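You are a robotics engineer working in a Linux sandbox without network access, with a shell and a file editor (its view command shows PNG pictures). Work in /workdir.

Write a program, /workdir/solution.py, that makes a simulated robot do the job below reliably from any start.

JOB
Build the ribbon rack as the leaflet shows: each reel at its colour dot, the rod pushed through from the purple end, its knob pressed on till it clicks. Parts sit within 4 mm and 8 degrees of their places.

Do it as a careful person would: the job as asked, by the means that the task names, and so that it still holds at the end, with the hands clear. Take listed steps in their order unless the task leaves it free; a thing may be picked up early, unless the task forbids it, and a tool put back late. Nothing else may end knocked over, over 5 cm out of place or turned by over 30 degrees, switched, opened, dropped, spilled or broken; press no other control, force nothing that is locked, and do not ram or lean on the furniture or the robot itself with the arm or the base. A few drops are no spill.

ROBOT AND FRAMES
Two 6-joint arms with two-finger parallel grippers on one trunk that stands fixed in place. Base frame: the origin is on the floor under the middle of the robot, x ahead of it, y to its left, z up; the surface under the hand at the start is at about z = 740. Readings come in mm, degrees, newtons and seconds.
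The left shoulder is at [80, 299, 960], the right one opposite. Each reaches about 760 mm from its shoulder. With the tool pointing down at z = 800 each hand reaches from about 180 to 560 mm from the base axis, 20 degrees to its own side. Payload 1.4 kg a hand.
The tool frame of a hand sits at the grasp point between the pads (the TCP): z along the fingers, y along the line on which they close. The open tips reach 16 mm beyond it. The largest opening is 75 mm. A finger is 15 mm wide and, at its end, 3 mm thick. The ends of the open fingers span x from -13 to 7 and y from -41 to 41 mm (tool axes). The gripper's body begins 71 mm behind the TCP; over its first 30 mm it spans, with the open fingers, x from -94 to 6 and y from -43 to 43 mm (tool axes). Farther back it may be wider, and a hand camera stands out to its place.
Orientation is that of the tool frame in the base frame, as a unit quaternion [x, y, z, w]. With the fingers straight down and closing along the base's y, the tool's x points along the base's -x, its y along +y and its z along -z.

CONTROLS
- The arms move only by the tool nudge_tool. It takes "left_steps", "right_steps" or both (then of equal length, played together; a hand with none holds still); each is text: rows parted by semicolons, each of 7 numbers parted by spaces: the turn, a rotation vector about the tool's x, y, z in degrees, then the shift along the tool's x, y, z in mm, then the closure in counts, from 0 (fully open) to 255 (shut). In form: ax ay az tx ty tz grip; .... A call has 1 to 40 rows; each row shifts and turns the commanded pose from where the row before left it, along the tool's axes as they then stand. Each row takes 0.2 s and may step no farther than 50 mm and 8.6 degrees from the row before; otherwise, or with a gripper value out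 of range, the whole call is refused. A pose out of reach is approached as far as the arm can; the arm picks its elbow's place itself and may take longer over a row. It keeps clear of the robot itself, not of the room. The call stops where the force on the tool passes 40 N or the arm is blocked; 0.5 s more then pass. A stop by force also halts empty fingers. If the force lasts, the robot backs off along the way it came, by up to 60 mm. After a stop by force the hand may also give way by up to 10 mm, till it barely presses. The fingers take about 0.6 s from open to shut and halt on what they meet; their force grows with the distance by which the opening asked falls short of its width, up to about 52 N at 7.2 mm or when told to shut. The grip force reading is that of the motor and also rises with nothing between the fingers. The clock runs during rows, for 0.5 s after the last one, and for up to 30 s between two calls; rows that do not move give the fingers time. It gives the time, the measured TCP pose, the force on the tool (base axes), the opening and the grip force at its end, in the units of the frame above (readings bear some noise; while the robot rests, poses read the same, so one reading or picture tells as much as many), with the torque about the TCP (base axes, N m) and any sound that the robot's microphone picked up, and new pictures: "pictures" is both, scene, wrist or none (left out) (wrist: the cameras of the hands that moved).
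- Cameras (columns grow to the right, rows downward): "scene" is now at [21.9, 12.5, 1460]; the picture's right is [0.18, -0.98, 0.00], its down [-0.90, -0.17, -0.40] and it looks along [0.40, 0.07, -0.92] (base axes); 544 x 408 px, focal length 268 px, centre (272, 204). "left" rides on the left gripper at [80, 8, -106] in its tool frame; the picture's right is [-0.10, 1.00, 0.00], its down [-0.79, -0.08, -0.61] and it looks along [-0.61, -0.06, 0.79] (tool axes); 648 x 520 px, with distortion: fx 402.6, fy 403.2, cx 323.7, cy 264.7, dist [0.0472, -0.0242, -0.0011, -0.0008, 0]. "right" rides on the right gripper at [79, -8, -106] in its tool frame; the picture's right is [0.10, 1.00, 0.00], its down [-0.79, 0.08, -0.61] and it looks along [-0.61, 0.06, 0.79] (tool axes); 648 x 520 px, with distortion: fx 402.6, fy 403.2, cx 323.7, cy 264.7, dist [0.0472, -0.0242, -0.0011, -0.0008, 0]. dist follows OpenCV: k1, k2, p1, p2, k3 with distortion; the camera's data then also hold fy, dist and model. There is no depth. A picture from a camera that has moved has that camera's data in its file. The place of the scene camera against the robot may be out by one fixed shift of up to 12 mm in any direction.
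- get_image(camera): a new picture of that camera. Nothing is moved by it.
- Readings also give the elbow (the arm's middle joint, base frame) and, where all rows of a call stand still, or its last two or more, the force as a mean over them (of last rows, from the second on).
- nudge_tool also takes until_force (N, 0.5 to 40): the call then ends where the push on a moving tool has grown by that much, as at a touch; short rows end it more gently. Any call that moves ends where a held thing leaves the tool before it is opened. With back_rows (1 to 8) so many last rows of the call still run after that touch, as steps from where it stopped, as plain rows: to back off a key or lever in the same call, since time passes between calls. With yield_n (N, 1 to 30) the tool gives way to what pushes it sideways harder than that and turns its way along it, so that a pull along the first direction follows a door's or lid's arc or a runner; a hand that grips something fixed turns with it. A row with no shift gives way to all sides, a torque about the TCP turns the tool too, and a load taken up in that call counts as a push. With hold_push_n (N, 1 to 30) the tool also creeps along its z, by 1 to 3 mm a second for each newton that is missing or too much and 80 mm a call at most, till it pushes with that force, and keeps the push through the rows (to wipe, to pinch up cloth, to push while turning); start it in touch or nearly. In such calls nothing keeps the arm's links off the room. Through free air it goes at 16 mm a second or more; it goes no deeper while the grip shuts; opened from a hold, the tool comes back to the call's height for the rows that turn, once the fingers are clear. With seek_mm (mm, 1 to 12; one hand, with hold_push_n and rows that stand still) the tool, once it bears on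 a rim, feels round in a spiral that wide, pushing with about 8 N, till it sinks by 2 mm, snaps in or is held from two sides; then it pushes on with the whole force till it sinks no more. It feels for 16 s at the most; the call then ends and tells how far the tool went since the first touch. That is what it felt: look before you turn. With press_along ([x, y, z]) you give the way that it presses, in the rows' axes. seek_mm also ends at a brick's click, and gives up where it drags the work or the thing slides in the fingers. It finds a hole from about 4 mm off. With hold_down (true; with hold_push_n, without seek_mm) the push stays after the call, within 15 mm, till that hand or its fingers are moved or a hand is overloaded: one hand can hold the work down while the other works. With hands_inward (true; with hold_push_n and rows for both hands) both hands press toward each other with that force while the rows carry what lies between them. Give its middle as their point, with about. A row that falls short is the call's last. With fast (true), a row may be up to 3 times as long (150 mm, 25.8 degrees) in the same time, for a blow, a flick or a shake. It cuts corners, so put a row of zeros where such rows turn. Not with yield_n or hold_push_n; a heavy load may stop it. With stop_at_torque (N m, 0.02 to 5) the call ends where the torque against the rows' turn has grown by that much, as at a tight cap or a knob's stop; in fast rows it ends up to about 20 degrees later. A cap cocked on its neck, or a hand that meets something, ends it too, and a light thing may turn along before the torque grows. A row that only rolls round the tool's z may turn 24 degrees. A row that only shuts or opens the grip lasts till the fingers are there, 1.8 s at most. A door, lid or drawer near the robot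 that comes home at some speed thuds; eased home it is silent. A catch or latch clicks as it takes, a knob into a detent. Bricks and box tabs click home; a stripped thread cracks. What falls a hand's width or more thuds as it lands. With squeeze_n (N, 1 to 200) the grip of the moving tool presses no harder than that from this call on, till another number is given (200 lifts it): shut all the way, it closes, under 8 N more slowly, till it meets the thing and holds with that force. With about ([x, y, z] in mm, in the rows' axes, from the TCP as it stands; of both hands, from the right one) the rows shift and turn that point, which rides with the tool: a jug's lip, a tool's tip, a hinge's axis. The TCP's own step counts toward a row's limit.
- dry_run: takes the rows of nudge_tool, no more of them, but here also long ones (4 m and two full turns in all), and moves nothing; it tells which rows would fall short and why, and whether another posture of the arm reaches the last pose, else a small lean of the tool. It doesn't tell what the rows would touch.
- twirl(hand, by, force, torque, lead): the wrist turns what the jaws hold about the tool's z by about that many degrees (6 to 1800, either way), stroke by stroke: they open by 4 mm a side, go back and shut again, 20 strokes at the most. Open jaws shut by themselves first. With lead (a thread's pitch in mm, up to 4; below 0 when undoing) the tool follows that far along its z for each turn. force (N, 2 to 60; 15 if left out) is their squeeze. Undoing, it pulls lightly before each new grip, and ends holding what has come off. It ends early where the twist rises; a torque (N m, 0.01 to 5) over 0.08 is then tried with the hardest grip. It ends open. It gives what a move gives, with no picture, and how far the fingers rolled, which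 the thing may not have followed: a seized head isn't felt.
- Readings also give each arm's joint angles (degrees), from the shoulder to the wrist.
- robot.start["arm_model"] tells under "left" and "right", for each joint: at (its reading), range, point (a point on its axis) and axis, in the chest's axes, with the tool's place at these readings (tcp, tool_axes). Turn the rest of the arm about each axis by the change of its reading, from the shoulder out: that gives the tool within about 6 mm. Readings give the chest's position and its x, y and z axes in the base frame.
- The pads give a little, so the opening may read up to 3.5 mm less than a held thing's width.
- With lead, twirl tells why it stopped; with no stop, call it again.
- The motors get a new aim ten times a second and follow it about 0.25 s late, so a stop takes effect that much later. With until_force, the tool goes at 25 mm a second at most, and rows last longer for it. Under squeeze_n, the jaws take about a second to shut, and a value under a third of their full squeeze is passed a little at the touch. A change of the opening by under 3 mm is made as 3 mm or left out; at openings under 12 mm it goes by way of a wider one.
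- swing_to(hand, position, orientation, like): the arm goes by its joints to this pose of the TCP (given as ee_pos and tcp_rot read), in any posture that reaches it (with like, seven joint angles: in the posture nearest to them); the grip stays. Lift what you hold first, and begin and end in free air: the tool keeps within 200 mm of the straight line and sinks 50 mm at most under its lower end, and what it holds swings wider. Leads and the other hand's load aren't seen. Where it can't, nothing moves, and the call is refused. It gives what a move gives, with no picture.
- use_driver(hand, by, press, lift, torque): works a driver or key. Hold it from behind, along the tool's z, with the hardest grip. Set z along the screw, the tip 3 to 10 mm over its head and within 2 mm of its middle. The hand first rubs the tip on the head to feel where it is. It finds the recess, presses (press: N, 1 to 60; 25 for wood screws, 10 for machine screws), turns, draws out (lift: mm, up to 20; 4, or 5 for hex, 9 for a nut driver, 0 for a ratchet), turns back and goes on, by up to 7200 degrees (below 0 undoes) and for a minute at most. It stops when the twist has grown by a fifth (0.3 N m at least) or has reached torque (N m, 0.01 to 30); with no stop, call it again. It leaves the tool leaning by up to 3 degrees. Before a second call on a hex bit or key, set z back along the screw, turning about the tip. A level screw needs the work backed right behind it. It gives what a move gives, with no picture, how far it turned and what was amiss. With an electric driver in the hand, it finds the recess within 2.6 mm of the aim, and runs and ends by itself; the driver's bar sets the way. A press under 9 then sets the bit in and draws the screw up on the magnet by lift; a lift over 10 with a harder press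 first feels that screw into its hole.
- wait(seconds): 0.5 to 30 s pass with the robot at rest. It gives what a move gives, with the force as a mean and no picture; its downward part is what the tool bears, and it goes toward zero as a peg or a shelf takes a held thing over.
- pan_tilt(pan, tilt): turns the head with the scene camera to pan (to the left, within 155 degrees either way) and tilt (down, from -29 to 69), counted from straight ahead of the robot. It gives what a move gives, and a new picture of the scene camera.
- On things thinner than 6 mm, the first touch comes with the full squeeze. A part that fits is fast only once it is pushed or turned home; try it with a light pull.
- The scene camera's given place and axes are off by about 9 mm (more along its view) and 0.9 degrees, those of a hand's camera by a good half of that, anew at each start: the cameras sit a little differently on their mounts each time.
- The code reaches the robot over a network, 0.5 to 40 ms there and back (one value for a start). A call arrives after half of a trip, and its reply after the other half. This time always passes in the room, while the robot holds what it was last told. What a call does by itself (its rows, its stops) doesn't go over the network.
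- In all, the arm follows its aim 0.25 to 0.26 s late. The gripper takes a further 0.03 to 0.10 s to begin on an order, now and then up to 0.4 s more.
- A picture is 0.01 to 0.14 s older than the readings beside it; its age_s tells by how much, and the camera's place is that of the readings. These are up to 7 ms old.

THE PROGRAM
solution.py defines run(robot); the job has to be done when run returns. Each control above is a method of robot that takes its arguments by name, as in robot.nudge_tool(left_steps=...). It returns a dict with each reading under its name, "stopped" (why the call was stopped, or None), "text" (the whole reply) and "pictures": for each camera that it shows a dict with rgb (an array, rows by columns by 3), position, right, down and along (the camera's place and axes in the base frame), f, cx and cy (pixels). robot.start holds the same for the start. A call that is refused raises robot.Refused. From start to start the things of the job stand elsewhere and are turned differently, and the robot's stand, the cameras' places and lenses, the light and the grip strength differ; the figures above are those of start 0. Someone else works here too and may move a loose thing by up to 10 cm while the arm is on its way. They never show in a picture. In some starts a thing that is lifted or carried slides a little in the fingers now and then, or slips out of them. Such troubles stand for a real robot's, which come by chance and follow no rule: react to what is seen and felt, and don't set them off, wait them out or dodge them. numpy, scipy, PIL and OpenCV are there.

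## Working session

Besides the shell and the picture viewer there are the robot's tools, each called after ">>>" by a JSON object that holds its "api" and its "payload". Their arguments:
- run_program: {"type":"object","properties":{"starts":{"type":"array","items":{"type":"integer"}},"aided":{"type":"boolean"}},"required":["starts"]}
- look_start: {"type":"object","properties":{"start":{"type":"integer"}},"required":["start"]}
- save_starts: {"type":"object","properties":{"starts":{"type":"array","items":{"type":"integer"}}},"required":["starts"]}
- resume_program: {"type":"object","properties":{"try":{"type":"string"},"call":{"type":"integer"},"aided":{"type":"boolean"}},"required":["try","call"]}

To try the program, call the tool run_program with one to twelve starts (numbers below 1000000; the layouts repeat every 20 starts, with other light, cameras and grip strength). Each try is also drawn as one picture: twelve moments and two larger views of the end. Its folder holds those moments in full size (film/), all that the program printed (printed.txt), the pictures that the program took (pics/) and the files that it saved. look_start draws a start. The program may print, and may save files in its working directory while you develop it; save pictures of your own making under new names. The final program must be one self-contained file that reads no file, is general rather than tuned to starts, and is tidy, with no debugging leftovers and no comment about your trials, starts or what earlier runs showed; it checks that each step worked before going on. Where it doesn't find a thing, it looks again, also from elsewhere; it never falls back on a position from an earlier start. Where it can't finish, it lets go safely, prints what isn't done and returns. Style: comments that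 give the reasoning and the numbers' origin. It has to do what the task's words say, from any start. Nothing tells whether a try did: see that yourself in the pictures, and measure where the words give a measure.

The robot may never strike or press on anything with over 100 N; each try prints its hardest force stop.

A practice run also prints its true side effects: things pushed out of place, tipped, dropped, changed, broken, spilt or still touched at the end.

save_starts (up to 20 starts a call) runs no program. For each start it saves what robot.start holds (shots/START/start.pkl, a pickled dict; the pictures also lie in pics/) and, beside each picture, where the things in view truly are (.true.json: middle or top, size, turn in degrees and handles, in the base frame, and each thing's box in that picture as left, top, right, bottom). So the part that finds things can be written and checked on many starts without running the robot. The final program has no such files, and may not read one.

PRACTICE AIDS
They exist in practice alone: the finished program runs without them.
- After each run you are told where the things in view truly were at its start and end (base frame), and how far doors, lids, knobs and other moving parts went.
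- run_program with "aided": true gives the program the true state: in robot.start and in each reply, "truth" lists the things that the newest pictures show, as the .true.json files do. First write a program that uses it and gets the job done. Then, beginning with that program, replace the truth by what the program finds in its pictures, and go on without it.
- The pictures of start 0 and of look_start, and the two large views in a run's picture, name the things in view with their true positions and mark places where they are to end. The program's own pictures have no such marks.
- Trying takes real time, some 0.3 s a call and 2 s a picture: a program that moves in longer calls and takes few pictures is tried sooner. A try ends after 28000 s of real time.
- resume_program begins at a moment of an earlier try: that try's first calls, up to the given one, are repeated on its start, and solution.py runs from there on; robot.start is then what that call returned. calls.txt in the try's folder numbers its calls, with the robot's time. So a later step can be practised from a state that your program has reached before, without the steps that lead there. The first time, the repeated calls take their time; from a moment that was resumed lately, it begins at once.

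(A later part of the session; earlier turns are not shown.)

```bash
cd /workdir; cat runs/007_start1/log.txt
```

```text
[0] mount 0.9716981132075472 [ 83.25   9.03 -99.   -28.33 -31.44  91.67]
[0] mount 0.9339622641509434 [ 76.33  -2.04 -98.51 -31.   -27.71  81.3 ]
[3]   >> get_image None taken
[5]   >> get_image None taken
[7]   >> get_image None taken
[9]   >> get_image None taken
[11]   >> get_image None taken
[13]   >> get_image None taken
[13] cal (6, np.float64(1.9874445637947247)) [-0.46 -1.21  1.05 -4.83 -0.78  0.1 ] [-19.74   0.2   -1.03]
[16]   >> get_image None taken
[18]   >> get_image None taken
[20]   >> get_image None taken
[22]   >> get_image None taken
[24]   >> get_image None taken
[26]   >> get_image None taken
[26] cal (6, np.float64(2.7973515485427924)) [-0.52 -0.08  0.26  1.48 -1.23 -4.46] [ 3.98  0.65 -3.5 ]
[30]   >> get_image None taken
[30] plate [ 422.63 -220.64  762.37   -0.19    0.     -1.21] 55 0.8870967741935484 [1.64 0.33 1.48 0.36 0.49 0.58]
[32]   >> get_image None taken
[32] plate [ 426.9  -222.86  764.     -0.06   -0.01    0.6 ] 37 0.6851851851851852 [2.01 0.47 1.96 0.44 0.5  1.33]
[37] at grasp [ 0.22 -0.12 -0.21  0.05  0.48 -0.  ]
[38] width 11.7 51.0 [ 0.44 -0.32  0.18 -0.11  0.36  0.2 ]
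[42]   >> nudge_tool None left hand out of reach, approached as far as the arm can: row 15 (row 15: the arm would meet the other arm; short by 12.0 mm and 5.0 degrees)
[43]   >> get_image None taken
[44]   >> get_image None taken
[44]   base [-1.96  0.57 -1.15 -0.24  0.17  0.03] 272 0.92 [0.15 0.1  0.19 0.13 0.18 0.11]
[44]   base [-0.87 -0.23 -1.13  0.   -0.03 -0.15] 333 0.95 [0.18 0.38 0.53 0.21 0.36 0.12]
[44] held [-1.62  0.5  -1.77 -0.27  0.47 -0.14] in tool [  12.8     0.1    31.08   -0.19 -159.17   -0.51] 69 0.5655737704918032 [0.36 0.33 0.5  0.56 1.1  0.87]
[47]   >> get_image None taken
[47]   base [-0.38 -0.89 -1.45 -0.2   0.2  -0.22] 202 0.91 [0.15 0.09 0.16 0.15 0.18 0.12]
[53] hover [ 0.81 -1.01 -0.02 -0.09 -0.08 -0.27]
[54]   >> get_image None taken
[54]   base [ 0.1  -1.14 -1.   -0.28  0.08 -0.32] 182 0.85 [0.15 0.1  0.16 0.15 0.17 0.12]
[60] hover [ 1.9   0.4  -0.24  0.08 -0.22 -0.04]
[61] down 3 [-1.39  1.19  0.2   0.2   0.14 -0.02] [0.2 0.2 1.4]
[62] down 6 [ 0.41 -0.39 -0.82  0.18 -0.    0.09] [-1.1  0.2  1. ]
[63] down 9 [-1.08  1.19 -1.61  0.19 -0.   -0.03] [-0.3 -0.3  0.6]
[64] down 12 [  0.22  -0.18 -11.62   0.16  -0.11   0.2 ] [0.1 1.5 0.8]
[65] down [ -1.17   1.18 -12.51   0.15  -0.11   0.2 ] [-2.  -0.3  8.6]
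[66]   >> get_image None taken
[67]   >> get_image None taken
[68] open [ -2.71  -2.02 -23.38  -0.63   0.28   0.06]
[70]   >> get_image None taken
[70]   base [-0.87 -0.41 -0.34 -0.27  0.14 -0.1 ] 173 0.86 [0.2  0.13 0.26 0.2  0.24 0.16]
[74]   >> get_image None taken
[74] plate [ 424.39 -120.47  762.8    -0.27    0.02   -0.72] 58 0.9354838709677419 [1.62 0.29 1.54 0.31 0.49 0.41]
[76]   >> get_image None taken
[76] plate [ 428.97 -121.83  763.84   -0.04    0.      0.17] 42 0.7777777777777778 [2.96 0.41 1.94 0.44 0.5  1.1 ]
[83] at grasp [-0.07 -0.69 -0.09 -0.23  0.14  0.05]
[84] width 5.6 51.1 [ 0.12 -0.99 -0.09 -0.21  0.14 -0.06]
[88]   >> nudge_tool None left hand out of reach, approached as far as the arm can: row 4 (row 4: the arm would meet the other arm; short by 15.0 mm and 1.0 degrees)
[89]   >> get_image None taken
[90]   >> get_image None taken
[90]   base [-1.72  0.03 -1.26 -0.28  0.09  0.06] 269 0.9 [0.16 0.1  0.2  0.14 0.19 0.11]
[90]   base [-1.02 -1.19 -1.23  0.13 -0.04 -0.15] 309 0.93 [0.14 0.39 0.51 0.21 0.34 0.11]
[90] held [-2.67  0.81 -2.88 -0.54  1.7  -0.23] in tool [  14.45   -0.3    31.96    0.22 -158.15   -1.1 ] 47 0.373015873015873 [0.46 0.48 0.64 0.87 1.45 0.97]
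[93]   >> get_image None taken
[93]   base [-1.18  1.   -0.59 -0.19  0.15  0.66] 204 0.8 [0.14 0.08 0.15 0.12 0.18 0.12]
[99] hover [-0.19  0.1   0.03  0.54 -0.41 -0.26]
[100]   >> get_image None taken
[100]   base [-0.51  0.17 -0.61 -0.22  0.04  0.48] 221 0.82 [0.12 0.07 0.13 0.11 0.17 0.1 ]
[103] hover [ 0.46 -0.23 -0.1   0.49 -0.41 -0.22]
[104] down 3 [-3.24 -1.39  0.66 -0.18  0.2   0.36] [-1.8 -0.4  0.3]
[105] down 6 [ 1.47  0.04 -0.52  0.   -0.28 -0.08] [-1.  -1.8  0.9]
[106] down 9 [ 0.99 -1.05 -7.69  0.08 -0.02 -0.41] [ 0.   0.3 -0.3]
[107] down 12 [ 0.16 -0.28 -9.56 -0.16 -0.03  0.25] [-0.2 -0.7 -0.2]
[108] down [ -0.41   0.93 -13.1    0.07  -0.15   0.17] [ 0.6 -0.5  6.7]
[109]   >> get_image None taken
[110]   >> get_image None taken
[111] open [ -3.38  -1.22 -18.7   -0.15   0.33   0.25]
[113]   >> get_image None taken
[113]   base [ 0.09  0.74  0.41 -0.09  0.02  0.52] 187 0.78 [0.18 0.12 0.24 0.16 0.24 0.15]
[117]   >> get_image None taken
[117] plate [ 423.8  -170.61  762.56   -0.28    0.01   -0.73] 58 0.9354838709677419 [1.69 0.31 1.59 0.31 0.49 0.41]
[119]   >> get_image None taken
[119] plate [ 428.66 -172.48  763.86   -0.07    0.      0.56] 41 0.7592592592592593 [2.91 0.45 1.96 0.44 0.5  1.21]
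[122] at grasp [-0.03  0.37  0.24  0.04  0.3   0.04]
[123] width 5.6 51.4 [-0.12  0.26  0.34 -0.09  0.3   0.14]
[127]   >> nudge_tool None left hand out of reach, approached as far as the arm can: row 4 (row 4: the arm would meet the other arm; short by 14.0 mm and 0.0 degrees)
[128]   >> get_image None taken
[129]   >> get_image None taken
[129]   base [-1.03  0.35 -1.12 -0.28  0.16  0.63] 243 0.82 [0.16 0.11 0.2  0.15 0.2  0.12]
[129]   base [-0.39 -0.51 -1.48  0.3   0.17  0.38] 304 0.9 [0.12 0.42 0.52 0.24 0.4  0.11]
[129] held [-1.07  0.03 -1.86 -0.06 -0.67  0.01] in tool [  12.74    0.24   31.02   -0.25 -160.37   -0.17] 35 0.28225806451612906 [0.48 0.46 0.65 0.84 1.53 0.96]
[132]   >> get_image None taken
[132]   base [ 0.76 13.94 -0.44  0.12  0.12  1.1 ] 217 0.79 [0.12 0.07 0.15 0.13 0.19 0.11]
[138] hover [ -5.13 -25.77   6.22  -4.76   1.09  -0.33]
[139]   >> get_image None taken
[139]   base [ 2.67 24.24 -0.33  0.29  0.12  0.73] 221 0.79 [0.11 0.07 0.14 0.12 0.18 0.11]
[145] hover [ -5.26 -26.59   6.67  -5.06   1.07  -0.11]
[146] down 3 [ -5.47 -26.49   9.56  -5.17   0.85  -0.24] [-2.4 -7.7  8.1]
[147] down 6 [ -5.17 -26.33   9.36  -5.08   0.37  -0.22] [-1.2 -4.1 11.4]
[148] down 9 [ -4.97 -26.35   9.32  -5.1    0.14  -0.22] [-0.1 -4.2 12.5]
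[149] down 12 [ -4.97 -26.35   9.03  -5.09   0.14  -0.22] [-1.8 -4.6 12.3]
[150]   >> nudge_tool None right hand out of reach, approached as far as the arm can: row 3 (row 3: the arm would meet the robot's body; short by 0.0 mm and 0.0 degrees)|the right tool went since the first touch: [-0.6, 0.3, -0.1]
[150] seek False [ -5.39 -26.02   9.67  -5.07  -0.21  -0.56] [ 0.6 -3.3 10.2]
[151]   >> get_image None taken
[152]   >> get_image None taken
[153] open [ -9.81 -16.69  -7.18  -3.37   1.35  -0.52]
[155]   >> get_image None taken
[155]   base [ 4.05 40.67 -0.4   0.    0.19 -0.31] 265 0.83 [0.12 0.07 0.17 0.13 0.18 0.09]
[156]   >> dry_run None every row is in reach
[156] every row is in reach
```

```bash
cd /workdir && wc -l dev/*.py && ls runs
```

```text
   18 dev/basic.py
   42 dev/bundle.py
  628 dev/core.py
   57 dev/exp1.py
   31 dev/kin.py
   18 dev/m.py
  105 dev/models.py
   11 dev/t1.py
   28 dev/t10.py
   12 dev/t11.py
   28 dev/t12.py
   25 dev/t13.py
   17 dev/t14.py
   23 dev/t2.py
   20 dev/t3.py
   17 dev/t4.py
   39 dev/t5.py
   21 dev/t6.py
   21 dev/t7.py
    7 dev/t8.py
   24 dev/t9.py
   20 dev/v.py
  144 dev/vis.py
   36 dev/wrap.py
 1392 total
002_start0
003_start0
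004_start0
005_start0
006_start0
006_start1
006_start3
007_start1
```

```bash
cd /workdir && cat dev/core.py
```

```text
import cv2
import numpy as np
from scipy.optimize import least_squares
from scipy.spatial.transform import Rotation

X, Y, Z = np.eye(3)


# ---------------------------------------------------------------- geometry
# Poses are 4 x 4 matrices; lengths are in mm and angles in degrees.

def frame(R=None, p=(0, 0, 0)):
    T = np.eye(4)
    if R is not None:
        T[:3, :3] = R
    T[:3, 3] = p
    return T


def shift(*p):
    return frame(None, np.ravel(p))


def turn(v):
    return frame(Rotation.from_rotvec(np.radians(v)).as_matrix())


def twist(x):
    return shift(x[:3]) @ turn(x[3:])


def inv(T):
    return frame(T[:3, :3].T, -T[:3, :3].T @ T[:3, 3])


def apply(T, P):
    return np.asarray(P, float) @ T[:3, :3].T + T[:3, 3]


def angles(T):
    return np.degrees(Rotation.from_matrix(T[:3, :3]).as_rotvec())


def six(T):
    return np.r_[T[:3, 3], angles(T)]


def gap(A, B):
    """Shift and turn, in the outer frame's axes, that take pose B to pose A."""
    return np.r_[A[:3, 3] - B[:3, 3], angles(A @ inv(B))]


def norm(v):
    return np.linalg.norm(v, axis=-1)


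def unit(v):
    v = np.asarray(v, float)
    return v / np.maximum(norm(v), 1e-9)[..., None]


def ramp(x, zero, one):
    return np.clip((x - zero) / (one - zero), 0, 1)


def between(A, B, s):
    return frame((A @ turn(s * angles(inv(A) @ B)))[:3, :3], (1 - s) * A[:3, 3] + s * B[:3, 3])


def hand_down(yaw=0., lean=0., pitch=0.):
    """Fingers down with the camera towards the robot; then leant away from the camera,
    turned about the vertical, and pitched so that the fingers point forward."""
    return turn(-pitch * Y) @ turn(yaw * Z) @ turn(-lean * Y) @ turn(180 * Y)


# ---------------------------------------------------------------- pictures

class View:
    """One picture, its lens and the camera's pose."""

    def __init__(self, picture):
        self.rgb = np.asarray(picture['rgb'], np.float32)
        self.f = np.array([picture['f'], picture.get('fy', picture['f'])], float)
        self.c = np.array([picture['cx'], picture['cy']], float)
        self.dist = np.array(picture.get('dist', np.zeros(5)), float)
        axes = np.array([picture['right'], picture['down'], picture['along']], float).T
        self.pose = frame(Rotation.from_matrix(axes).as_matrix(), picture['position'])
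        self.free = np.ones(self.rgb.shape[:2], np.uint8)   # 0 where the hand hides the view

    def project(self, T, P):
        """Pixels of the points P of a thing that has the pose T."""
        P = apply(inv(self.pose) @ T, P)
        xy = np.clip(P[..., :2] / np.maximum(P[..., 2:], 1), -1.6, 1.6)
        x, y = xy[..., 0], xy[..., 1]
        k1, k2, p1, p2, k3 = self.dist
        r = x * x + y * y
        g = 1 + r * (k1 + r * (k2 + r * k3))
        return self.c + self.f * np.stack([x * g + 2 * p1 * x * y + p2 * (r + 2 * x * x),
                                           y * g + 2 * p2 * x * y + p1 * (r + 2 * y * y)], -1)

    def rays(self, uv):
        lens = np.array([[self.f[0], 0, self.c[0]], [0, self.f[1], self.c[1]], [0, 0, 1]])
        xy = cv2.undistortPoints(np.asarray(uv, float).reshape(-1, 1, 2), lens, self.dist)[:, 0]
        return unit(np.c_[xy, np.ones(len(xy))]) @ self.pose[:3, :3].T

    def at_height(self, uv, z):
        d = self.rays(uv)
        return self.pose[:3, 3] + d * (z - self.pose[2, 3]) / np.minimum(d[:, 2:], -.02)

    def eye(self, T):
        return apply(inv(T), self.pose[:3, 3])

    def sample(self, uv):
        uv = np.asarray(uv, np.float32)
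        return cv2.remap(self.rgb, uv[..., 0], uv[..., 1], cv2.INTER_LINEAR,
                         borderMode=cv2.BORDER_REPLICATE)

    def shows(self, uv):
        h, w = self.free.shape
        u, v = np.round(uv[..., 0]).astype(int), np.round(uv[..., 1]).astype(int)
        inside = (u > 3) & (u < w - 4) & (v > 3) & (v < h - 4)
        return inside & (self.free[v.clip(0, h - 1), u.clip(0, w - 1)] > 0)


# Ratios of the colour channels hardly change with shade; the 8 keeps dark noise down.

def redness(c):
    return np.log((c[..., 0] + 8) / (c[..., 1] + 8))


def yellowness(c):
    return np.log((c[..., 1] + 8) / (c[..., 2] + 8))


def light(c):
    return np.log(c.mean(-1) + 8)


def warmth(c):
    return redness(c) + .5 * yellowness(c)


def chroma(c):
    return np.hypot(redness(c), yellowness(c))


def hue_step(a, b):
    return np.hypot(redness(a) - redness(b), yellowness(a) - yellowness(b))


# How well the colours inside (i) and outside (o) suit an edge of each kind, from 0 to 1.
WOOD, SLOT, DOT, REEL, FINGER, HOLE = range(6)
SUITS = {
    WOOD: lambda i, o: ramp(warmth(i) - warmth(o), .04, .2),
    SLOT: lambda i, o: ramp(light(o) - light(i), .03, .25) * ramp(warmth(i), .2, .35),
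    DOT: lambda i, o: ramp(hue_step(i, o), .1, .25) * ramp(light(i) - light(o), -1.2, -.9),
    REEL: lambda i, o: ramp(chroma(i), .25, .45) * ramp(hue_step(i, o), .15, .35),
    FINGER: lambda i, o: (ramp(chroma(i), .35, .2) * ramp(light(i), 5.1, 4.8)
                          * ramp(abs(light(o) - light(i)) + 2 * hue_step(i, o), .05, .4)),
    HOLE: lambda i, o: ramp(abs(light(o) - light(i)) + hue_step(i, o), .03, .2),
}


def suits(kind, inner, outer):
    out = np.zeros(inner.shape[:-1])
    for k in np.unique(kind):
        out[kind == k] = SUITS[k](inner[kind == k], outer[kind == k])
    return out


def outline_in(view, T, shape):
    """The shape's edge points, their pixels, their outward normals there, and their kinds."""
    P, along, outward, kind = shape(view.eye(T))
    uv = view.project(T, P)
    n = unit((view.project(T, P + .2 * along) - uv)[:, ::-1] * [1, -1])
    n *= np.where(np.sum(n * (view.project(T, P + .2 * outward) - uv), 1) < 0, -1, 1)[:, None]
    return P, uv, n, kind


def find_edges(view, T, shape, reach):
    """Looks across the expected outline, reach pixels either way, for the best edge."""
    P, uv, n, kind = outline_in(view, T, shape)
    s = np.arange(-reach - 3, reach + 3.01, .5)
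    across = uv[:, None] + s[:, None] * n[:, None]
    along = (n[:, ::-1] * [1, -1])[:, None]
    strip = np.mean([view.sample(across + k * along) for k in range(-2, 3)], 0)
    slope = norm(strip[:, 2:] - strip[:, :-2])[:, 4:-4]
    before, here, after = slope[:, :-2], slope[:, 1:-1], slope[:, 2:]
    m, s = here.shape[1], s[6:-6]
    inner = (strip[:, :m] + strip[:, 2:m + 2]) / 2
    outer = (strip[:, 10:m + 10] + strip[:, 12:m + 12]) / 2
    score = ((here >= before) & (here > after)) * suits(kind, inner, outer)
    score *= np.sqrt(ramp(here / (inner + outer + 1).mean(-1), .015, .15))
    score *= 1 - .5 * (s / reach) ** 2
    best = np.arange(len(uv)), score.argmax(1)
    a, b, c = before[best], here[best], after[best]
    offset = s[best[1]] + np.clip(.25 * (a - c) / np.minimum(a - 2 * b + c, -1e-6), -.5, .5)
    seen = view.shows(uv)
    return P[seen], (uv + offset[:, None] * n)[seen], n[seen], score[best][seen]


class Fit:
    """Fits a shape's pose to its edges in one or more views.

    spread is how far the pose may lie from prior (3 x mm, 3 x degrees, in the thing's axes);
    it settles what the views leave open. Afterwards count is the number of outline points that
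    lie on an edge, share their part of all that should show, and error the uncertainty left."""

    def __init__(self, views, T, shape, spread, reaches=(8, 5, 3, 2), prior=None):
        prior, spread = T if prior is None else prior, np.array(spread, float)
        for reach in reaches:
            edges = [find_edges(view, T, shape, reach) for view in views]
            score = np.concatenate([e[3] for e in edges])

            def misses(T):
                return np.concatenate([np.sum((view.project(T, P) - uv) * n, 1)
                                       for view, (P, uv, n, _) in zip(views, edges)])

            for i in range(3):
                miss = misses(T)
                J = np.array([misses(T @ step) - miss for step in SMALL_STEPS]).T / .01
                w = score / (1 + (miss / max(.6, reach / (1.5 + i))) ** 2) ** 2 / (1 + reach / 4) ** 2
                H = J.T @ (J * w[:, None]) + np.diag(spread ** -2)
                pull = J.T @ (w * miss) + six(inv(prior) @ T) / spread ** 2
                T = T @ twist(-np.linalg.solve(H, pull))
        self.pose = T
        self.count = int(np.sum((abs(misses(T)) < 1) & (score > .15)))
        self.share = self.count / max(1, len(score))
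        self.error = np.sqrt(np.diag(np.linalg.inv(H)))


SMALL_STEPS = [twist(x) for x in .01 * np.eye(6)]


def best_shift(view, T, shape, span, step):
    """The pose on a grid of shifts (camera axes) whose outline suits the picture best."""
    P, _, n, kind = outline_in(view, T, shape)
    grid = np.stack(np.meshgrid(*[np.arange(-a, a + .01, b) for a, b in zip(span, step)]), -1)
    grid = grid.reshape(-1, 3) @ view.pose[:3, :3].T
    uv = view.project(np.eye(4), apply(T, P)[:, None] + grid)
    score = suits(kind, view.sample(uv - 2.5 * n[:, None]), view.sample(uv + 2.5 * n[:, None]))
    return shift(grid[(score * view.shows(uv)).sum(0).argmax()]) @ T


# ---------------------------------------------------------------- shapes
# A shape maps the eye's place to outline points, their directions, outward sides and kinds.

def line(a, b, outward, kind, step=2.5, trim=1.):
    a, b = np.array(a, float), np.array(b, float)
    length = norm(b - a) - 2 * trim
    n = max(1, round(length / step))
    P = a + np.outer(trim + (np.arange(n) + .5) * length / n, unit(b - a))
    return P, np.tile(unit(b - a), (n, 1)), np.tile(outward, (n, 1)), np.full(n, kind)


def arc(centre, r, kind, n=16, start=0., end=2 * np.pi, up=Z):
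    a = start + (np.arange(n) + .5) * (end - start) / n
    outward = np.outer(np.cos(a), X) + np.outer(np.sin(a), up)
    along = np.outer(-np.sin(a), X) + np.outer(np.cos(a), up)
    return centre + r * outward, along, outward, np.full(n, kind)


def join(pieces):
    return tuple(np.concatenate(column) for column in zip(*pieces))


BASE_HEIGHT = 17.5
BOARD_Z = 748.
PITCH = 31.1
AXIS_X, AXIS_Z = 4., 28.
SLOT_Y = (80.65, 46.65, 15.55, -15.55, -46.65, -80.65)
SLOT_WIDTH = (12.8, 6.8, 6.8, 6.8, 6.8, 12.8)
DOT_X = -33.5
DOT_Y = {'red': 2 * PITCH, 'yellow': PITCH, 'green': 0., 'blue': -PITCH, 'purple': -2 * PITCH}


def base_shape(eye):
    corners = np.array([[44, 100, 0], [44, -100, 0], [-44, -100, 0], [-44, 100, 0.]])
    pieces = []
    for a, b in zip(corners, np.roll(corners, -1, 0)):
        outward = unit(a + b)
        down = Z * ((eye - a) @ outward > 0)   # a side that shows ends at its lower edge
        pieces.append(line(a - BASE_HEIGHT * down, b - BASE_HEIGHT * down, outward - down, WOOD, 5))
    for y, width in zip(SLOT_Y, SLOT_WIDTH):
        for s in (1, -1):
            side, end = y + s * width / 2, AXIS_X + s * 15.5
            pieces.append(line([AXIS_X - 15.5, side, 0], [AXIS_X + 15.5, side, 0], s * Y, SLOT, 3))
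            pieces.append(line([end, y - width / 2, 0], [end, y + width / 2, 0], s * X, SLOT, 2))
    return join(pieces + [arc(np.array([DOT_X, y, 0]), 6.9, DOT, up=Y) for y in DOT_Y.values()])


def finger_shape(opening):
    pieces = []
    for s in (1, -1):
        def at(x, y, z):
            return x, s * (opening / 2 + y), z
        pieces += [line(at(6.5, 2.73, 13.95), at(6.5, 7.32, -12.1), s * Y, FINGER, 2),
                   line(at(6.5, 7.32, -12.1), at(6.5, 21.03, -45), s * Y, FINGER, 2),
                   line(at(-6.49, 0, 13.26), at(-17.21, 0, 1.44), -s * Y, FINGER, 2),
                   line(at(-17.21, 0, 1.44), at(-45.45, 1.88, -30), -s * Y, FINGER, 3),
                   line(at(6.5, .7, 14.71), at(6.5, 2.3, 14.71), Z, FINGER, .4, 0)]
    return lambda eye: join(pieces)


def hand_hulls(opening):
    """Convex pieces of the gripper in the tool frame."""
    finger = np.array([[6.5, 0, 14.7], [6.5, 2.7, 14.7], [-6.5, 0, 13.3], [-17.2, 0, 1.4],
                       [6.5, 7.3, -12.1], [6.5, 0, -12.1], [-29, .8, -12.1], [-29, 7.3, -12.1]])
    root = np.array([[6.5, 26, -56], [6.5, 26, -72], [6.5, 1.9, -72], [-80, 3, -72], [-45.4, 1.9, -30]])
    hulls = [(h + [0, opening / 2, 0]) * [1, s, 1]
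             for s in (1, -1) for h in (finger, np.r_[finger[4:], root])]
    return hulls + [np.array([[x, y, z] for x in (6.5, -94) for y in (-60, 60) for z in (-66, -101)])]


def plate_shape(thickness, hole, tab):
    centre = 27.5 * Z
    side = np.array([23, 0, 0]) - centre
    a = np.arctan2(side[2], side[0]) + np.arccos(12.5 / norm(side))
    pieces = [arc(centre, 12.5, WOOD, 14, a, np.pi - a), line([-14, 0, -tab], [14, 0, -tab], -Z, WOOD)]
    for s in (1, -1):
        outward = np.array([s * np.cos(a), 0, np.sin(a)])
        pieces += [line([23 * s, 0, 0], centre + 12.5 * outward, outward, WOOD, 2),
                   line([23 * s, 0, 0], [15 * s, 0, 0], -Z, WOOD, 2)]
        if tab:
            pieces.append(line([15 * s, 0, -2], [15 * s, 0, -tab + 1], s * X, WOOD, 2))
    P, along, outward, kind = join(pieces)

    def shape(eye):
        rim_shows = np.sum((eye - P) * outward, 1) > 0
        out = []
        for s in (1, -1):
            on = rim_shows != (s * eye[1] > thickness / 2)
            out.append((P[on] + s * thickness / 2 * Y, along[on], outward[on] + s * Y, kind[on]))
            if s * eye[1] > .5 * norm(eye):
                out.append(arc(AXIS_Z * Z + s * thickness / 2 * Y, hole, HOLE))
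        return join(out)
    return shape


def lathe_shape(profile, kind, holes=()):
    """A thing turned about its y axis; profile lists (y, radius)."""
    ys, radii = np.array(profile, float).T
    depth = np.arange(-60, 60, .8)[:, None]

    def shape(eye):
        away, azimuth = np.hypot(eye[0], eye[2]), np.arctan2(eye[2], eye[0])
        pieces = [arc(y * Y, r, kind, int(12 + 1.5 * r), azimuth, azimuth + 2 * np.pi)
                  for y, r in profile]
        for (y0, r0), (y1, r1) in zip(profile, profile[1:]):
            if y1 - y0 > 2:
                half = np.arccos(np.clip((r0 + (r1 - r0) / (y1 - y0) * (eye[1] - y0)) / away, -1, 1))
                for a in (azimuth + half, azimuth - half):
                    o = np.array([np.cos(a), 0, np.sin(a)])
                    pieces.append(line(r0 * o + y0 * Y, r1 * o + y1 * Y, o, kind, 2 + (y1 - y0) / 80, .5))
        P, along, _, kinds = join(pieces)
        ray = unit(P - eye)
        n = unit(np.cross(ray, along))

        def hits(aside):
            Q = (P + aside * n)[:, None] + depth * ray[:, None]
            return (np.hypot(Q[..., 0], Q[..., 2]) < np.interp(Q[..., 1], ys, radii, 0, 0)).any(1)

        # An outline point has the thing on one side of its line of sight and air on the other.
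        plus, minus = hits(-.4) & ~hits(.12), hits(.4) & ~hits(-.12)
        on = plus | minus
        out = [(P[on], along[on], np.where(plus[:, None], n, -n)[on], kinds[on])]
        return join(out + [arc(y * Y, r, HOLE) for y, r in holes
                           if (eye[1] - y) * np.sign(y) > .35 * norm(eye)])
    return shape


REEL_PROFILE = [(-11, 27), (-9.7, 27), (-9.69, 25.5), (9.69, 25.5), (9.7, 27), (11, 27)]
KNOB_PROFILE = [(-11, 10.2), (-10.4, 11), (7.6, 11), (11, 5.2)]
ROD_PROFILE = [(-104, 4.5), (-100.4, 10.8), (-86, 10.8), (-82.5, 7.8), (-82.49, 4), (92, 4),
               (92.8, 3), (102.6, 3), (104, 1.9)]


# ---------------------------------------------------------------- arms

class Trouble(Exception):
    """A step could not be done."""


JOINTS = [0, 1, 3, 4, 5, 6]      # the third of the seven readings is no joint
ELBOW = 2
# How far each joint trails its aim before it moves: friction against the soft servo.
LAG = np.array([.28, .75, .65, .45, .42, .4])


class Arm:
    """An arm that is told true poses. Its joint readings are out by fixed offsets and its frame
    by a fixed shift; calibrate() finds both, and the camera's true place on the hand."""

    def __init__(self, cell, side):
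        self.cell, self.robot, self.side = cell, cell.robot, side
        self.sign = 1 if side == 'left' else -1
        start = cell.reading
        model = start['arm_model'][side]
        chest = frame(np.array(start['chest axes'], float).T, start['chest position'])
        self.zero = np.array(model['at'], float)[JOINTS]
        self.limits = np.array(model['range'], float)[JOINTS]
        self.points = apply(chest, np.array(model['point'])[JOINTS])
        self.axes = unit(np.array(model['axis'])[JOINTS] @ chest[:3, :3].T)
        self.tool = chest @ frame(Rotation.from_matrix(np.array(model['tool_axes']).T).as_matrix(),
                                  model['tcp'])
        self.offsets, self.moved = np.zeros(6), np.zeros(3)
        self.mount = np.eye(4)
        self.aim = self.q()
        self.closure = 0

    def read(self, name):
        return np.array(self.cell.reading[f'{self.side}_{name}'], float)

    def chain(self, q):
        """Tool pose and Jacobian (per degree) at the joint angles q."""
        T, axes, points = np.eye(4), np.zeros((6, 3)), np.zeros((6, 3))
        for i in range(6):
            axes[i], points[i] = T[:3, :3] @ self.axes[i], apply(T, self.points[i])
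            R = cv2.Rodrigues(self.axes[i] * np.radians(q[i] - self.zero[i]))[0]
            T = T @ frame(R, self.points[i] - R @ self.points[i])
        T = T @ self.tool
        return T, np.vstack([np.radians(np.cross(axes, T[:3, 3] - points)).T, axes.T])

    def unchain(self, T, q):
        """Joint angles near q for a tool pose, and by how much they miss it."""
        for _ in range(40):
            now, J = self.chain(q)
            miss = gap(T, now)
            if norm(miss) < .005:
                break
            step = np.linalg.solve(J.T @ J + 1e-3 * np.eye(6), J.T @ miss)
            q = q + step * min(1, 20 / abs(step).max())
        return q, norm(miss)

    def read_pose(self):
        return frame(Rotation.from_quat(self.read('tcp_rot')).as_matrix(), self.read('ee_pos'))

    def q(self):
        """The joint angles, taken from the pose reading, which is the finer one."""
        return self.unchain(self.read_pose(), self.read('joint angles')[JOINTS])[0]

    def pose(self, q=None):
        return shift(self.moved) @ self.chain((self.q() if q is None else q) + self.offsets)[0]

    def solve(self, T, q):
        q, miss = self.unchain(shift(-self.moved) @ T, q + self.offsets)
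        return q - self.offsets, miss

    def room(self, T):
        """Degrees left to the nearest joint stop at T; below 0 if T is out of reach.
        A nearly straight elbow counts as a stop, as the arm can't steer there."""
        ahead = T[:3, 3] - self.points[0]
        heading = np.degrees(np.arctan2(ahead[1], ahead[0])) * self.axes[0, 2]
        q, miss = self.solve(T, np.array([heading, 45, 75, 55, 90, 0]))
        q[5] = (q[5] + 180) % 360 - 180
        if miss > .1:
            return -90
        return min((q - self.limits[:, 0]).min(), (self.limits[:, 1] - q).min(), q[ELBOW] - 22)

    def rows(self, aims):
        """The rows of nudge_tool that lead through these joint aims."""
        out, last = [], self.chain(self.aim)[0]
        for aim in aims:
            T = self.chain(aim)[0]
            step = six(inv(last) @ T)
            out.append(' '.join(f'{v:.4f}' for v in (*step[3:], *step[:3])) + f' {self.closure}')
            last, self.aim = T, aim
        return '; '.join(out)

    def send(self, aims, **options):
        """Plays the aims; False if the arm was stopped or fell short."""
        for i in range(0, len(aims), 40):
            steps = {f'{self.side}_steps': self.rows(aims[i:i + 40])}
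            reply = self.cell.note(self.robot.nudge_tool(**steps, pictures='none', **options))
            if reply['stopped'] or 'out of reach' in reply['text']:
                self.aim = self.q()
                return False
        return True

    def lead(self, targets):
        """Aims for the joint angles given: each joint's aim runs ahead by its friction lag."""
        q = self.q()
        lag, aims = np.clip(self.aim - q, -2.5 * LAG, 2.5 * LAG), []
        for target in targets:
            way = np.sign(target - q) * (abs(target - q) > .06)
            lag = np.where((way != 0) & (way * lag < .85 * LAG), .85 * way * LAG, lag)
            q = np.where(way != 0, target, q)
            aims.append(target + lag)
        return aims

    def plan(self, poses, step, start=None):
        """Joint angles along straight lines through the poses, step mm apart."""
        q = self.q() if start is None else start
        last, targets = self.pose(q), []
        for T in poses:
            way = gap(T, last)
            n = int(np.ceil(max(norm(way[:3]) / step, norm(way[3:]) / min(6, step / 2), 1)))
            for i in range(n):
                q, miss = self.solve(between(last, T, (i + 1) / n), q)
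                if miss > .1 or (q < self.limits[:, 0]).any() or (q > self.limits[:, 1]).any():
                    raise Trouble(f'the {self.side} arm does not reach there')
                targets.append(q)
            last = T
        return targets

    def move(self, *poses, step=30., **options):
        return self.send(self.lead(self.plan(poses, step)), **options)

    def settle(self, T, point=(0, 0, 0), within=(.5, .5, .8), tries=6):
        """Corrects till the tool's point is where T has it. The elbow sticks and then jumps,
        so the last millimetres are left to the other joints, at the cost of a slight lean."""
        at = shift(point)
        for _ in range(tries):
            q = self.q()
            miss = gap(T @ at, self.pose(q) @ at)
            if (abs(miss[:3]) < within).all() and norm(miss[3:]) < .8:
                break
            J = np.array([gap(self.pose(q + d) @ at, self.pose(q) @ at) for d in .1 * np.eye(6)]).T / .1
            w = np.r_[1 / np.array(within), 1.5, 1.5, 1.5]
            stiff = np.array([.3, .8, .3 if norm(miss[:3]) > 4 or norm(miss[3:]) > 1 else 30, .3, .3, .3])
            A = J * w[:, None]
            self.send(self.lead([q + np.linalg.solve(A.T @ A + np.diag(stiff ** 2), A.T @ (w * miss))]))

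    def set_opening(self, opening, **options):
        self.closure = int(round(255 * (1 - opening / 75)))
        self.send([self.aim] * 2, **options)

    def look(self):
        picture = self.cell.note(self.robot.get_image(camera=self.side))['pictures'][self.side]
        return self.own(View(picture))

    def own(self, view):
        """Gives a picture of this hand's camera its true pose, and masks the hand in it."""
        tool = self.pose()
        view.pose = tool @ self.mount
        for hull in hand_hulls(float(self.read('gripper_width'))):
            corners = cv2.convexHull(np.round(view.project(tool, hull)).astype(np.int32))
            cv2.fillConvexPoly(view.free, corners, 0)
        return view

    def find_mount(self, picture):
        """The camera's true place on the hand, from the outline of the open fingers."""
        view, shape = View(picture), finger_shape(float(self.read('gripper_width')))
        tool = self.read_pose()
        guess = best_shift(view, tool, shape, (13, 13, 15), (.8, .8, 1.5))
        fit = Fit([view], guess, shape, (5, 5, 5, .3, .3, .3), (5, 3, 2))
        self.mount = inv(fit.pose) @ view.pose
        return fit.share

    def viewpoint(self, target, aspect, distance, below=23.):
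        """The tool pose of the given aspect whose camera has the target at that distance,
        below degrees from the fingers' direction. Under 30 degrees it is clear of the fingers."""
        ray = np.array([-np.sin(np.radians(below)), 0, np.cos(np.radians(below))])
        return shift(target - apply(aspect, self.mount[:3, 3] + distance * ray)) @ aspect


def dot_blobs(view):
    rgb = cv2.GaussianBlur(view.rgb, (0, 0), .8)
    a, b = redness(rgb), yellowness(rgb)
    masks = {'red': (a > .6) & (b < .3) & (rgb[..., 0] > 70), 'green': (a < -.25) & (b > .15),
             'blue': (b < -.3) & (a < 0), 'purple': (b < -.3) & (a > .15)}
    for colour, mask in masks.items():
        n, _, stats, middles = cv2.connectedComponentsWithStats(mask.astype(np.uint8))
        for i in range(1, n):
            if stats[i, cv2.CC_STAT_AREA] > 20:
                yield colour, middles[i], stats[i, cv2.CC_STAT_AREA]


def base_from_dots(view):
    dots = []
    for colour, uv, area in dot_blobs(view):
        p, du, dv = view.at_height(uv + np.array([[0, 0], [1, 0], [0, 1]]), BOARD_Z + BASE_HEIGHT)
        if 50 < area * abs(np.cross(du - p, dv - p)[2]) < 300:     # a dot covers 150 mm2
            dots.append((DOT_Y[colour], uv, p))
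    row = []
    for y1, _, p1 in dots:
        for y2, _, p2 in dots:
            if y2 < y1 and abs(norm(p1 - p2) / (y1 - y2) - 1) < .25:
                way = (p1 - p2) / (y1 - y2)
                on = [d for d in dots if norm(p2 + way * (d[0] - y2) - d[2]) < 6]
                if len(on) > len(row):
                    row, T = on, frame(np.array([np.cross(unit(way), Z), unit(way), Z]).T, p2 - way * y2)
    if not row:
        return None
    T = T @ shift(-DOT_X * X)
    P, uv = [[DOT_X, d[0], 0] for d in row], [d[1] for d in row]
    x = least_squares(lambda x: np.r_[(view.project(T @ twist(x), P) - uv).ravel(),
                                      x / [15, 15, 15, 2, 2, 5]], np.zeros(6), loss='soft_l1').x
    return T @ twist(x)


class Cell:
    def __init__(self, robot):
        self.robot, self.reading = robot, dict(robot.start)
        self.left, self.right = Arm(self, 'left'), Arm(self, 'right')
        self.base = None

    def note(self, reply):
        self.reading.update(reply)
        return reply

    def calibrate(self, arm):
        sights = []
        for yaw, lean, y, distance in ((10, 15, 0, 330), (-15, 25, 30, 250), (45, 5, -30, 300),
                                       (85, 20, 0, 280), (30, 30, 20, 240), (0, 5, -40, 230)):
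            poses = [arm.viewpoint(apply(self.base, [0, arm.sign * -y, 0]),
                                   hand_down(-arm.sign * yaw, lean, pitch), distance)
                     for pitch in (0, 10, 20)]
            poses = [T for T in poses if arm.room(T) > 8 and T[2, 3] > 830]
            if not poses:
                continue
            arm.move(poses[0])
            view = arm.look()
            guess = base_from_dots(view)
            if guess is None:
                continue
            fit = Fit([view], guess, base_shape, (20, 20, 20, 5, 5, 5), (20, 12, 6, 3, 2))
            if fit.share < .6 or fit.count < 150:
                continue
            sights.append((arm.q(), self.base @ inv(fit.pose) @ arm.pose()))

            def misses(x):
                out = [gap(shift(x[6:]) @ arm.chain(q + x[:6])[0], T) / [.8, .8, .8, .2, .2, .2]
                       for q, T in sights]
                return np.r_[np.ravel(out), x[:6] / 2.5, x[6:] / 15]
            x = least_squares(misses, np.zeros(9)).x
            arm.offsets, arm.moved = x[:6], x[6:]
        return len(sights), abs(misses(x)[:-9]).max()
```

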